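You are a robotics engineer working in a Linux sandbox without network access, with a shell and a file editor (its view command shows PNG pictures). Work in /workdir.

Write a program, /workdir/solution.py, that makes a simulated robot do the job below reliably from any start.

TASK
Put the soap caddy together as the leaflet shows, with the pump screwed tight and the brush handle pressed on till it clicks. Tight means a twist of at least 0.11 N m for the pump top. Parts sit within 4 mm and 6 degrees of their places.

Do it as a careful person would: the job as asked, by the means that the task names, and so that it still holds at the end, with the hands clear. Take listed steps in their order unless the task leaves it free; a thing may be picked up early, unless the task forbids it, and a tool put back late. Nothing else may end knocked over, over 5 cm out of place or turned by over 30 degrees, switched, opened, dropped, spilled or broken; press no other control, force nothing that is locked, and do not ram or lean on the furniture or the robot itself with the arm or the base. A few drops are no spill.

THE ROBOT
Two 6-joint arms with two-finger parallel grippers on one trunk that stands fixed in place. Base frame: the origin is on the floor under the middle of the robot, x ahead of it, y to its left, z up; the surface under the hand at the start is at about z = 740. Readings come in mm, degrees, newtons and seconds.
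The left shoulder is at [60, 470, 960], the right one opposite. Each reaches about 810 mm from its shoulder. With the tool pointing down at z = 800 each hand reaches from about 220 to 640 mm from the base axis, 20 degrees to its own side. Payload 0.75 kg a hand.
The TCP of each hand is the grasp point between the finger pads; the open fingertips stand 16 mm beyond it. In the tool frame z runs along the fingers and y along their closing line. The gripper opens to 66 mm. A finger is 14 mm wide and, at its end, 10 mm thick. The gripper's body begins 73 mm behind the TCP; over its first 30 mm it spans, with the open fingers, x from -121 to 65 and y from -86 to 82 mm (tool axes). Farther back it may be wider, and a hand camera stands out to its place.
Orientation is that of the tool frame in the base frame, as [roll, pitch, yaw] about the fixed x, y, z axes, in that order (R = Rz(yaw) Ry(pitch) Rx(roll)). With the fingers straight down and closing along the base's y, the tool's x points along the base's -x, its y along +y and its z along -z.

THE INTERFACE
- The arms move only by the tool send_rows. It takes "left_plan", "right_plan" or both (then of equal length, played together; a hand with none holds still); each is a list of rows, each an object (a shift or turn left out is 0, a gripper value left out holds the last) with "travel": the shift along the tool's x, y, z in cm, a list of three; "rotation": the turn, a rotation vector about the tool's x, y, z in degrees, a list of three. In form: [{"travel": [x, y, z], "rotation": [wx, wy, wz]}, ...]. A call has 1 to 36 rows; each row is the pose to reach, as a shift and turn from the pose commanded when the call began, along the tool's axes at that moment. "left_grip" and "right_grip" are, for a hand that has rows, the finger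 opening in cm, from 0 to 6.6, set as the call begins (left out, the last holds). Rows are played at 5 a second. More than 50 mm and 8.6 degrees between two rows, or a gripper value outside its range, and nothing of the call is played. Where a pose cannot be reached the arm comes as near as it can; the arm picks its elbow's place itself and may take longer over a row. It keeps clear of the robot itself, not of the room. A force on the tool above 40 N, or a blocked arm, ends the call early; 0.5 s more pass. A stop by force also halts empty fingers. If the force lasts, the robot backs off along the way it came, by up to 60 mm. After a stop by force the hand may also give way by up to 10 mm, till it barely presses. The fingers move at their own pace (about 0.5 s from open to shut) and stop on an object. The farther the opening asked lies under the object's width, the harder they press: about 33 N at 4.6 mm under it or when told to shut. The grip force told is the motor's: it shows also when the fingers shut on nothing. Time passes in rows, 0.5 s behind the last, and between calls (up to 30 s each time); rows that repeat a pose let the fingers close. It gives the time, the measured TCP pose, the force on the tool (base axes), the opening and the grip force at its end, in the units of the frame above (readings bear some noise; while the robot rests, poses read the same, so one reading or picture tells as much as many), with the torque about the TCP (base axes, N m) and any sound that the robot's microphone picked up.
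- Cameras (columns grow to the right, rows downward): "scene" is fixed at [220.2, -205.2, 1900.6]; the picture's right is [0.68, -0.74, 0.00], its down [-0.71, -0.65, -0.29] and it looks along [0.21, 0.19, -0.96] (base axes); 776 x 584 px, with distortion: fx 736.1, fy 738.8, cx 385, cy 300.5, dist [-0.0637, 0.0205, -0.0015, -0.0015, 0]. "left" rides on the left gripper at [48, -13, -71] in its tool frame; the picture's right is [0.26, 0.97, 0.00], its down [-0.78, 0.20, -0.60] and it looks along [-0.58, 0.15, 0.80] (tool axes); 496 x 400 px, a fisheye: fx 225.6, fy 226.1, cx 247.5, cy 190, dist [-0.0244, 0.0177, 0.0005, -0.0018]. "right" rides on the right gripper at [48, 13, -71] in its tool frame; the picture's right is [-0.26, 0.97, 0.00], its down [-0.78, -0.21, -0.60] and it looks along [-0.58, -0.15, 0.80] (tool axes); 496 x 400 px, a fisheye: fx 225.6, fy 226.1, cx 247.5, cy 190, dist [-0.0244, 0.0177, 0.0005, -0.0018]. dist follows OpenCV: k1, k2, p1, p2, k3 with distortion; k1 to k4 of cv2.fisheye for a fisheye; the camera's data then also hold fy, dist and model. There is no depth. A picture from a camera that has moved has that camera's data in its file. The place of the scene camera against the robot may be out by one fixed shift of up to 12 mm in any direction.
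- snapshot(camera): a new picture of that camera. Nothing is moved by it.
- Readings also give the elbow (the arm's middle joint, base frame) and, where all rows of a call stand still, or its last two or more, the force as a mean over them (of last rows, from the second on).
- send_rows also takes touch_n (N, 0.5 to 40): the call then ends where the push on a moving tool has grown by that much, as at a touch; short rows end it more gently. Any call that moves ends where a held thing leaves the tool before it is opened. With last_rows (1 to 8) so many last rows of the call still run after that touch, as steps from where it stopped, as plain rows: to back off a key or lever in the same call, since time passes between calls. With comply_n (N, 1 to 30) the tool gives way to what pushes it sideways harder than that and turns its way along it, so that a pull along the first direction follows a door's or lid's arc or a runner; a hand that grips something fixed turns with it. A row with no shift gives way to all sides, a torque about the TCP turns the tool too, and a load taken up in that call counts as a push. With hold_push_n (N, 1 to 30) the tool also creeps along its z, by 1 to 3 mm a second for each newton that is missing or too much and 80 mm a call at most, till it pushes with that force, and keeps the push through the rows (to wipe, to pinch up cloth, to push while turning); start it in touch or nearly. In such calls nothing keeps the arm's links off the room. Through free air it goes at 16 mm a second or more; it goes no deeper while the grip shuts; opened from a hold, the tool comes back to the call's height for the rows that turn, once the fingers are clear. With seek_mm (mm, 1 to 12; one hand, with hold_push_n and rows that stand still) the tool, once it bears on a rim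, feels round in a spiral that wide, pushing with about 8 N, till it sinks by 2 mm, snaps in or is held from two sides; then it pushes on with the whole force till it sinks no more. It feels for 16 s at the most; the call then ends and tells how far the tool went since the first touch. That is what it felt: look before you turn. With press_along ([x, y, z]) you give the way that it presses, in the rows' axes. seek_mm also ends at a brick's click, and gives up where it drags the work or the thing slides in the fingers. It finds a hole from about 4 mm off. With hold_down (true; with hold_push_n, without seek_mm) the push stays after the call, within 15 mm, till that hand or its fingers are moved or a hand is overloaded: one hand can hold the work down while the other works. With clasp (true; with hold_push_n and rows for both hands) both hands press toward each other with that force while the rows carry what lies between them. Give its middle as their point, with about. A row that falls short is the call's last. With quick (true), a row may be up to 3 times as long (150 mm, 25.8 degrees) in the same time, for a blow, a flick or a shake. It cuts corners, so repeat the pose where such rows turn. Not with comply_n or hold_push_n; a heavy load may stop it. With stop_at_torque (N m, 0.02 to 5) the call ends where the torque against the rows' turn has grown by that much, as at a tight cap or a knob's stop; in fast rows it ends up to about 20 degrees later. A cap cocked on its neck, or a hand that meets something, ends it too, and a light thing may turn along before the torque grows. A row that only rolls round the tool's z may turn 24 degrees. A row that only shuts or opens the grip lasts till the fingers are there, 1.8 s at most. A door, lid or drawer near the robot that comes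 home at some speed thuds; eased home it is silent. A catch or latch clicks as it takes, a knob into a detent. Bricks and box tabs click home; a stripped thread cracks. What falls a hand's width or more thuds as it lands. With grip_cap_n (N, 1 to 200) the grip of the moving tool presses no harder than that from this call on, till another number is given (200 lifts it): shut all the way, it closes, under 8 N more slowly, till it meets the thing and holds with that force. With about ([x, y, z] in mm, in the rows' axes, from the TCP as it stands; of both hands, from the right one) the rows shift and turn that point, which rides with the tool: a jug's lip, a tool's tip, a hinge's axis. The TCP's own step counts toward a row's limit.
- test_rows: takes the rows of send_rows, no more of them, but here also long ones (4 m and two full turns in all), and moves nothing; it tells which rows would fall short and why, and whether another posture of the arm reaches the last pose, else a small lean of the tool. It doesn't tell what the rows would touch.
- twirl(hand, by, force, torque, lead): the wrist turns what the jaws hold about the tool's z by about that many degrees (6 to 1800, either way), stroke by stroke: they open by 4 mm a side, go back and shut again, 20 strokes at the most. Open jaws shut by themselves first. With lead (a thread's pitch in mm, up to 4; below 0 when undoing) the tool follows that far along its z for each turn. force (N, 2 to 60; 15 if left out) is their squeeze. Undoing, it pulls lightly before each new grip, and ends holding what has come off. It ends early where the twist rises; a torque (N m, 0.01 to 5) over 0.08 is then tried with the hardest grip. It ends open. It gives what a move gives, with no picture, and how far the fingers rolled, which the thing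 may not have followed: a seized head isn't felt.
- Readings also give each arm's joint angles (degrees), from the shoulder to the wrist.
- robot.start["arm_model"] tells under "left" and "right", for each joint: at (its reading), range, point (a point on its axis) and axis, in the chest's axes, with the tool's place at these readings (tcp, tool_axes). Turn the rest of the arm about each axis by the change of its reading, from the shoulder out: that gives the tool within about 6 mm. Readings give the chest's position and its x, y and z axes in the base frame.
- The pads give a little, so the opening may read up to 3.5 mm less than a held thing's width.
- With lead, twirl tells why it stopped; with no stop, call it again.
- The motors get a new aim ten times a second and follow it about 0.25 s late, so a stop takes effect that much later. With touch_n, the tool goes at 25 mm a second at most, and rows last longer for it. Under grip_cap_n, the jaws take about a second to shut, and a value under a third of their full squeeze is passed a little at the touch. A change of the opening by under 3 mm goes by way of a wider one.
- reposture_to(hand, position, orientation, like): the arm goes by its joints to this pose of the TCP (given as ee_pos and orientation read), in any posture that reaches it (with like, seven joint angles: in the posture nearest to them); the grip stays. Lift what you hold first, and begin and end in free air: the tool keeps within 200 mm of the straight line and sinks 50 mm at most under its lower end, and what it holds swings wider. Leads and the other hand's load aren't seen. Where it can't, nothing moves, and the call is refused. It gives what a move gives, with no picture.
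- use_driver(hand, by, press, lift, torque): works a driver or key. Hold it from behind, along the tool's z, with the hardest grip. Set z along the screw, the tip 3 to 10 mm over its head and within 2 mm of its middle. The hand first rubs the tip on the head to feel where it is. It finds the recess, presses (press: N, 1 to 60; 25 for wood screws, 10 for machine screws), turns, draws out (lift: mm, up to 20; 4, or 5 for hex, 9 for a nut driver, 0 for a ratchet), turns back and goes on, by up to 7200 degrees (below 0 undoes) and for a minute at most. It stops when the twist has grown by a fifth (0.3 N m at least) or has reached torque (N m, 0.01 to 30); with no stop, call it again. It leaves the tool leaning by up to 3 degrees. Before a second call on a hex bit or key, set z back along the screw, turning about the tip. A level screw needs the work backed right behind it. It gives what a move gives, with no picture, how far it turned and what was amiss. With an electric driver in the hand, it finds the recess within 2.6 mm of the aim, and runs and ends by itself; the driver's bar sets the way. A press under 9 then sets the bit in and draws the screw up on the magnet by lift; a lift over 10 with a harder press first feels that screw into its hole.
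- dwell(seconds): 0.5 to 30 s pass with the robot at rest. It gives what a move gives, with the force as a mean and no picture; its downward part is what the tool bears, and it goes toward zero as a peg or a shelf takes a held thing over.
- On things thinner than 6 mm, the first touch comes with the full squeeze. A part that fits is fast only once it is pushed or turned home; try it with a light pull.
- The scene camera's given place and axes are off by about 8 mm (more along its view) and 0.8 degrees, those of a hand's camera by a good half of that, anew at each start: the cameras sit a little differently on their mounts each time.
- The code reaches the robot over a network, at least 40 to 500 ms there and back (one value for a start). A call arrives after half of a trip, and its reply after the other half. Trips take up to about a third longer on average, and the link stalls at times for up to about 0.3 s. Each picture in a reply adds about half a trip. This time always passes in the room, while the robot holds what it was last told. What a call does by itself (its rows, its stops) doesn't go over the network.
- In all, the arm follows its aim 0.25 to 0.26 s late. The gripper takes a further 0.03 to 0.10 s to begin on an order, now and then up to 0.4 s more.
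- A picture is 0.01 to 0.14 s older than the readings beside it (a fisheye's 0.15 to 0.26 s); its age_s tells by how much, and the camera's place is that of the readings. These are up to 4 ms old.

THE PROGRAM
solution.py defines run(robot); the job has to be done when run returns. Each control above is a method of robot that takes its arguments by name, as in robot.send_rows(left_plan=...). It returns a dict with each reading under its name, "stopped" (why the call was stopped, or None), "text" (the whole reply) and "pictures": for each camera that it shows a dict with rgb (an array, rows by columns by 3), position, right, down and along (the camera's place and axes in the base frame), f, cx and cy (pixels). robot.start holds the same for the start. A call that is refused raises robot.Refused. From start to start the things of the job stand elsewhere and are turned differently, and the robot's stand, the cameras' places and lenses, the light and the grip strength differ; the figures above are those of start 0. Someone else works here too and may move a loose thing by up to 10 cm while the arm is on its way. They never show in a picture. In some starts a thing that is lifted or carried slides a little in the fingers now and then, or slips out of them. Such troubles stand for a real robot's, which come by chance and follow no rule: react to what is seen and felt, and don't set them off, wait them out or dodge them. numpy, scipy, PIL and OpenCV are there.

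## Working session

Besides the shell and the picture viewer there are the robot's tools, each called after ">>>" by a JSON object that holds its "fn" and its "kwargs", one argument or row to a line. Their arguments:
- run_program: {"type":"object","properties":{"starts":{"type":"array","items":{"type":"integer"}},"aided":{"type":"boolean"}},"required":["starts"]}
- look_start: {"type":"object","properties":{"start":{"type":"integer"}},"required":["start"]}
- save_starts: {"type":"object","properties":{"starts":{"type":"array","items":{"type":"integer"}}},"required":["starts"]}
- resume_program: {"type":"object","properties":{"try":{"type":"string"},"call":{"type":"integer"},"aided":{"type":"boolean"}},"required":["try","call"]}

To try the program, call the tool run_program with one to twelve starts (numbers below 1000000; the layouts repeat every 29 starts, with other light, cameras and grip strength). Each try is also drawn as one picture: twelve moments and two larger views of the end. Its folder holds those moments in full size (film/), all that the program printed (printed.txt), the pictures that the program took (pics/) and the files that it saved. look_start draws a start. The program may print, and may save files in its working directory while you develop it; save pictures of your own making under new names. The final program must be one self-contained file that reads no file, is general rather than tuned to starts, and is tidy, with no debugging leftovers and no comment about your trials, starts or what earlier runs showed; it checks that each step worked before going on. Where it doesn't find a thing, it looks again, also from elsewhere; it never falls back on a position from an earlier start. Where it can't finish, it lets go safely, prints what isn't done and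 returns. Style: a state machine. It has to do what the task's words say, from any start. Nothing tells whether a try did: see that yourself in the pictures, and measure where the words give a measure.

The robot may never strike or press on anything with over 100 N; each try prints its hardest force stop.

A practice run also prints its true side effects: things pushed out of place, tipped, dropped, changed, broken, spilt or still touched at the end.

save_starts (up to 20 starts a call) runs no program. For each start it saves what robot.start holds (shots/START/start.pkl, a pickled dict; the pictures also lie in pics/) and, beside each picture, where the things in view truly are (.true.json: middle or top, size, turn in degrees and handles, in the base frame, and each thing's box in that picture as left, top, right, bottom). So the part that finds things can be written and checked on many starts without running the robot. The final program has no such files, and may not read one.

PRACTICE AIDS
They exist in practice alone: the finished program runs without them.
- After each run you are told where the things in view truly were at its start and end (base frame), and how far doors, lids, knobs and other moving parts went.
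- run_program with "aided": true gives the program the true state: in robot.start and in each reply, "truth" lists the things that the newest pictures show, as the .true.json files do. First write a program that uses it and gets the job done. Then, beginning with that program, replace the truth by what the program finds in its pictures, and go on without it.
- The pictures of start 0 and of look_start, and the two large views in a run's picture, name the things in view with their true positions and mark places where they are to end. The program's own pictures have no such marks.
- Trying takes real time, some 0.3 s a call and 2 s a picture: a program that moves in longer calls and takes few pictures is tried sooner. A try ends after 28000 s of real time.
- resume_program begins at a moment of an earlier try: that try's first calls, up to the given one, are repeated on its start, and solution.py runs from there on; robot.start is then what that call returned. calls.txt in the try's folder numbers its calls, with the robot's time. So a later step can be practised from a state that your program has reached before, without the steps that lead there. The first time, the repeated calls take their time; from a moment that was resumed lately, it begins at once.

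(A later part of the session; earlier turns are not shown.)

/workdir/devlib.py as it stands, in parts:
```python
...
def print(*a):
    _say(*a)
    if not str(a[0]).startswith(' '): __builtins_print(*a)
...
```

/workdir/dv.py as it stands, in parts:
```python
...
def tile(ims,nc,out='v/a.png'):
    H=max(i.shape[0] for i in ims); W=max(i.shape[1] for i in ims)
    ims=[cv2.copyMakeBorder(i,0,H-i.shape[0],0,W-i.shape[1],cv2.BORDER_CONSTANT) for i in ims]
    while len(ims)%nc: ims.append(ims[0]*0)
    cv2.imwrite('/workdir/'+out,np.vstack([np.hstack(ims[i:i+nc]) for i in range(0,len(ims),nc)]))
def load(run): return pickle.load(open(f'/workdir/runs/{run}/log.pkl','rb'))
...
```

```bash
cd /workdir && ls runs/053_start1069/pics/*.png | xargs -n1 basename | sed 's/.png//; s/_right/R/; s/_left/L/; s/_scene/S/' | tr '\n' ' '; echo; grep -n "def recover" -A40 src/h_job.py; sed -n 262,307p src/h_job.py; grep -n "def send" -A28 src/g_arm.py
```

```text
000L 000R 000S 004S 007L 009L 012L 017R 020R 023R 026S 029L 031L 034L 040L 042L 052L 053S 055L 058L 060L 066L 070L 071R 074L 075R 084L 085R 090L 091R 092S 096L 098L 100L 106L 110L 111R 114L 115R 122L 123R 128L 129R 130S 133R 136R 138R 146R 149R 150L 155R 156L 169R 170L 175R 176L 177S 180R 182R 184R 192R 196R 197L 200R 201L 210R 211L 216R 217L 218S 221R 223R 225R 232R 235R 236L 240R 241L 253R 254L 260R 261L 262S 265L 267L 269L 275L 278L 279R 282L 283R 290L 291R 296L 297R 303L 304R 307L 317L 326L 336L 345L 356L 365L 375L 382L 390L 391S 394R 396R 398R 408S 410R 412R 414R 422S 424R 426R 428R 433R 436R 437L 440R 441L 452R 453L 458R 459L 460S 463R 465R 467R 474R 477R 478L 482R 483L 493R 494L 506R 507L 508S 511L 513L 515L 520L 524L 525R 528L 529R 535L 536R 541L 542R 548L 549R 
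587:    def recover(self):
588-        """Gets the hands clear of whatever they met; a part that has left the fingers is lost."""
589-        rig, world = self.rig, self.world
590-        rig.take(rig.robot.dwell(seconds=1))
591-        if self.leg:
592-            self.failed.append(self.leg)
593-            self.jolt()
594-        for hand in HANDS:
595-            name = world.held(hand)
596-            if name and not rig.gripping(hand):
597-                world.lose(name, self.planner.fall(name))
598-                rig.withdraw(hand, self.leg.grip.opening if self.leg else WIDE, 40)
599-            elif name in world.lost:
600-                self.let_go(hand)
601-            elif name and self.leg and self.clicked():
602-                return self.release
603-            elif name == "pump" and self.leg and self.leg.place.holder and self.planner.seated(name):
604-                return self.release
605-            elif name:
606-                self.rise_clear(hand, name)
607-            elif self.leg and hand == self.hand and not rig.parked(hand):
608-                rig.withdraw(hand, max(self.leg.grip.opening, world.opening[hand]), 40)
609-        return self.choose
610-
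611-    def rise_clear(self, hand, name):
612-        """Lifts a held part out of what it touches, and looks at it."""
613-        rig, world = self.rig, self.world
614-        if clearance([(SHAPES[name], world.where(name))], self.planner.obstacles(), 8) < 8:
615-            rig.line(hand, forward(hand, self.planner.raised(hand, world.joints(hand), self.planner.rise(name))), 6, touching=True)
616-        world.loosen(name, [2, 0.5, 2, 1.5, 3, 1.5])
617-        self.look_at_load(hand)
618-
619-    def inspect(self):
620-        """Looks the caddy over, and closely at the parts that don't show well; what isn't in its place is done again."""
621-        rig, world, shun = self.rig, self.world, []
622-        self.inspections += 1
623-        shown = [name for name in PLACES if name not in ("grid", "head")]
624-        for name in shown:
625-            world.loosen(name, [0.7, 0.7, 0.3, 0.5, 0.5, 6 if name == "pump" else 0.5])
626-        seen = rig.observe(rig.look_around("pump", world.where("pump"), shun), "pump", beside=shown)
627-        for name in shown:
        self.name, self.leg = held or self.todo[0], None
        if self.name == "pump" and not held and planner.seated("pump"):
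            return self.wind
        if self.name == "frame" and world.riders("frame"):
            raise Stuck("the frame has shifted with parts in it")
        if not held:
            self.review(*self.rig.views("scene"))
        for planner.cramped in (False, True):
            self.leg = self.plan()
            if self.leg:
                break
        self.legs[self.name] += 1 if self.leg else 3
        if self.legs[self.name] > MOST_LEGS:
            raise Stuck(f"no way is left to move the {self.name}")
        return self.examine if not self.leg else self.carry if held else self.approach

    def examine(self):
        """Looks closely at a part that seems out of reach."""
        self.world.loosen(self.name, [3, 3, 1, 2, 2, 3])
        self.rig.observe(self.rig.look_around(self.name, self.world.where(self.name), []), self.name)
        return self.choose

    def approach(self):
        """Brings the hand before the part, looking at it from above, from the standoff and from close by."""
        rig, world, name, hand, grip = self.rig, self.world, self.name, self.hand, self.leg.grip
        planned = world.where(name)
        world.loosen(name, [1.5, 1.5, 0.3, 0.3, 0.3, 1])
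        rig.park(other(hand))
        for distance, height in ((STANDOFF, 60), (STANDOFF, 0), (sunk(name, grip) + 8, 0)):
            M = backed(self.grip_pose(), distance)
            q = inverse(hand, M)
            if height:
                q = None if q is None or world.holder[name] in HANDS else self.planner.raised(hand, q, height)
                if q is None or clearance(arm_things(hand, q, WIDE)[:3], self.planner.obstacles(), 10) < 10:
                    continue
                rig.travel(hand, q, WIDE)
            elif distance == STANDOFF:
                rig.travel(hand, q, grip.opening)
            else:
                rig.line(hand, M)
            rig.look([hand], name)
            if unlike(name, planned, world.where(name)) > 15:
                print(f"The {name} has moved.")
                return self.choose
        return self.grip

93:    def send(self, hand, commands, **options):
94-        """Plays rows of commanded joint angles."""
95-        rows = []
96-        for a, b in zip([self.command[hand], *commands], commands):
97-            d = between(forward(hand, a), forward(hand, b))
98-            rows += list(np.linspace(a, b, 2 + int(max(norm(d[:3]) / 48, norm(d[3:]) / 8.3)))[1:])
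99-        for first in range(0, len(rows), 36):
100-            back = inv(forward(hand, self.command[hand]))
101-            steps = [back @ forward(hand, q) for q in rows[first:first + 36]]
102-            plan = [{"travel": (D[:3, 3] / 10).tolist(), "rotation": to_vector(D[:3, :3]).tolist()} for D in steps]
103-            try:
104-                self.take(self.robot.send_rows(**{f"{hand}_plan": plan}, **options))
105-            except self.robot.Refused as refusal:
106-                raise Trouble(f"the {hand} arm's move was refused: {refusal}") from refusal
107-            stopped, short = self.reading["stopped"], "out of reach" in self.reading["text"]
108-            self.command[hand] = rows[first:first + 36][-1]
109-            if stopped or short or np.abs(self.world.q[hand] - self.command[hand]).max() > 8:
110-                self.command[hand] = self.world.q[hand] - (0 if stopped else self.friction[hand].band(self.world.q[hand])[0])
111-                self.friction[hand].drift(0.5)
112-                raise Trouble(f"the {hand} arm " + (f"stopped: {stopped}" if stopped else "fell short"))
113-            if self.world.held(hand) and not self.gripping(hand):
114-                raise Trouble(f"the {self.world.held(hand)} has left the fingers")
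115-
116-    def play(self, hand, postures, touching=False, pushes=0.0, at_point=FINGERTIP, **options):
117-        """Goes through postures (true joint angles), one a row. A joint that has hardly to move is left to stick.
118-
119-        pushes are the newtons with which a point of the tool is to bear down in each row.
120-        """
121-        friction, start = self.friction[hand], self.world.q[hand]
```

```bash
cd /workdir && python - <<'E'
from dv import *
d='runs/053_start1069/pics/'
tile([cv2.resize(cv2.imread(d+f+'.png'),(496,400)) for f in ('391_scene','398_right','408_scene','414_right','422_scene','428_right','433_right','424_right')],4)
for f in ('398_right','414_right','428_right'): print(json.load(open(d+f+'.json'))['position'])
E
sed -n 388,434p runs/053_start1069/calls.txt | tr '\n' ';'
```

```text
[239.0, -135.4, 877.6]
[229.3, -110.8, 879.7]
[262.1, -147.8, 877.7]
388 843.7 s snapshot;389 846.7 s send_rows;390 848.1 s send_rows;391 849.1 s send_rows;392 851.0 s send_rows;393 851.0 s snapshot;394 855.5 s send_rows;395 863.2 s send_rows;396 863.3 s snapshot;397 863.5 s snapshot;398 867.1 s send_rows;399 869.3 s send_rows;400 869.4 s snapshot;401 869.6 s snapshot;402 873.9 s send_rows;403 876.1 s send_rows;404 878.3 s send_rows;405 880.0 s send_rows;406 881.4 s send_rows;407 882.8 s send_rows;408 884.2 s send_rows;409 885.6 s send_rows;410 887.3 s send_rows;411 887.4 s snapshot;412 887.5 s snapshot;413 891.7 s send_rows;414 892.5 s send_rows;415 893.5 s send_rows;416 896.0 s send_rows;417 896.1 s snapshot;418 896.2 s snapshot;419 898.2 s snapshot;420 905.0 s send_rows;421 909.5 s send_rows;422 909.6 s snapshot;423 912.2 s send_rows;424 912.3 s snapshot;425 914.4 s send_rows;426 914.5 s snapshot;427 917.3 s send_rows;428 919.5 s send_rows;429 921.7 s send_rows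;430 923.5 s send_rows;431 925.1 s send_rows;432 926.9 s send_rows;433 927.0 s snapshot;434 932.5 s send_rows;
```

View /workdir/v/a.png

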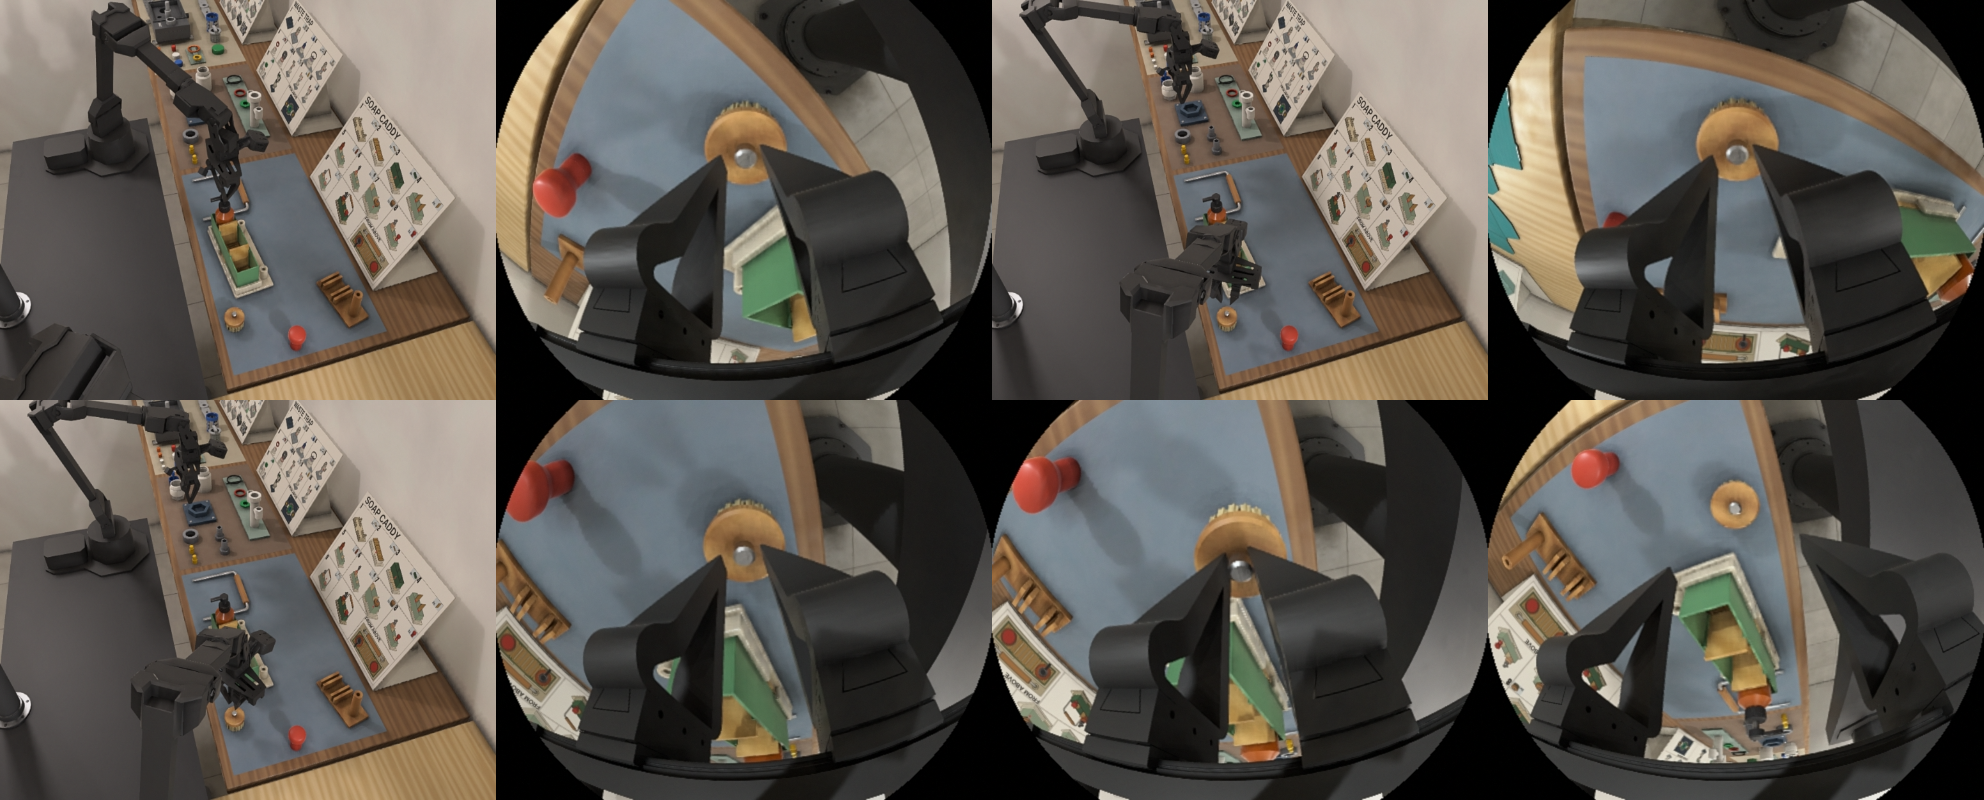

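```bash
cd /workdir && cmp solution.py final_v3.py && cmp solution.py runs/053_start1072/solution.py && echo same; grep -n -i "DEV\b\|open(\|pickle\|truth\|json\|trial \|debug\|TODO:\|start [0-9]" solution.py | head; grep -n "^import\|^from" solution.py; grep -n "print(" solution.py; python -m pyflakes solution.py 2>&1 | head -5; head -22 solution.py; python - <<'E'
import cv2,numpy as np
ims=[]
for s in (1047,1076,1074,1075,1084,1085,1068,1069,1070,1071,1072):
    import glob
    f=sorted(glob.glob(f'/workdir/runs/053_start{s}/film/*'))
    im=cv2.imread(f'/workdir/runs/053_start{s}/film.png')[400:600,960:1280]
    im=cv2.resize(im,(480,300),interpolation=cv2.INTER_CUBIC); cv2.putText(im,str(s),(5,290),0,0.7,(0,255,255),2); ims.append(im)
ims.append(ims[0]*0)
cv2.imwrite('/workdir/v/a.png',np.vstack([np.hstack(ims[i:i+4]) for i in (0,4,8)]))
E
```

```text
same
2420:        if not self.todo:
7:import functools
8:import heapq
9:import itertools
10:from typing import NamedTuple
12:import cv2
13:import numpy as np
14:from scipy.ndimage import gaussian_filter
15:from scipy.spatial import ConvexHull
16:from scipy.spatial.transform import Rotation
2209:                print(f"Giving up: {reason}")
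2212:                print(f"In {state.__name__}: {trouble}"[:160])
2308:                    print(f"The {name} has moved.")
2465:                print(f"The {name} has moved.")
2512:            print(f"The {name} has slid to the fingertips.")
2795:                print(f"In finish: {trouble}")
2797:        print(f"Not done: {', '.join(undone)}." if undone else "The soap caddy is together.")
python3.13: No module named pyflakes
"""Assembles the soap caddy with two arms.

One estimate (World) holds the pose of every part and the errors of the arms and cameras; each picture
refines it by fitting the parts' edges. The job itself is the state machine in Job.
Lengths are in mm, angles in degrees, poses are 4 x 4 matrices.
"""
import functools
import heapq
import itertools
from typing import NamedTuple

import cv2
import numpy as np
from scipy.ndimage import gaussian_filter
from scipy.spatial import ConvexHull
from scipy.spatial.transform import Rotation

TABLE = 740.0
HANDS = ("left", "right")
I3, I4 = np.eye(3), np.eye(4)
UP = np.array([0.0, 0.0, 1.0])
DOWN = np.diag([-1.0, 1.0, -1.0])
```

View /workdir/v/a.png

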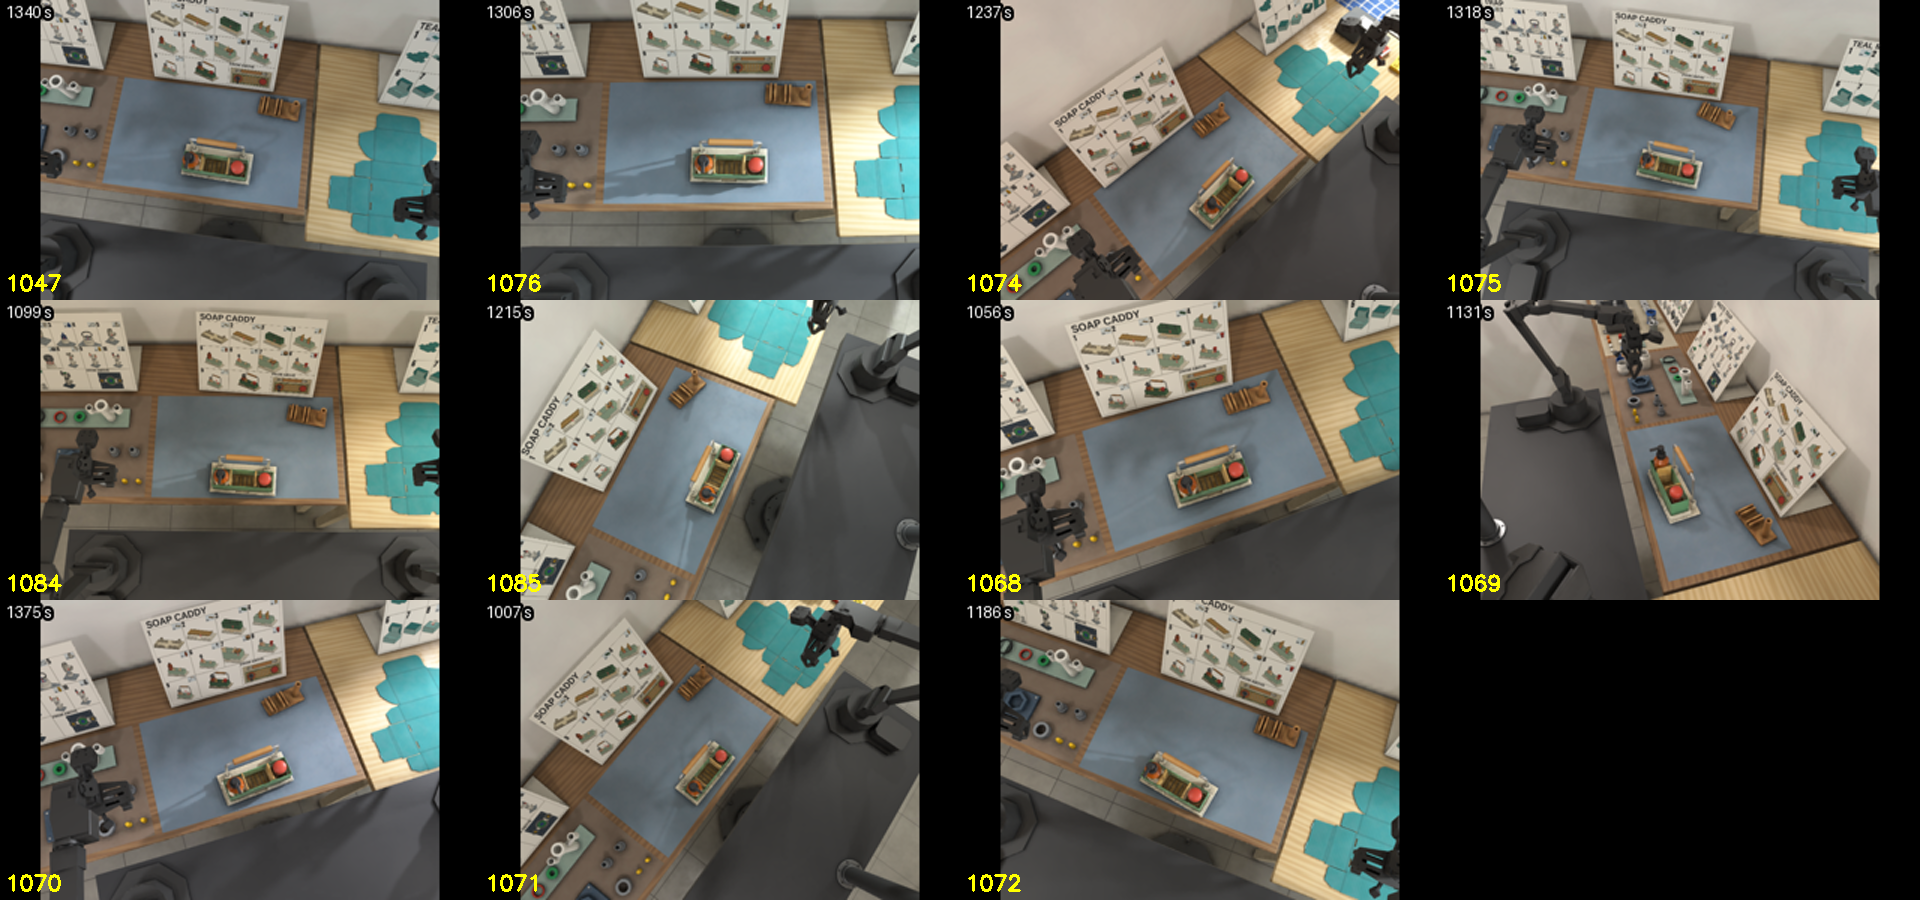

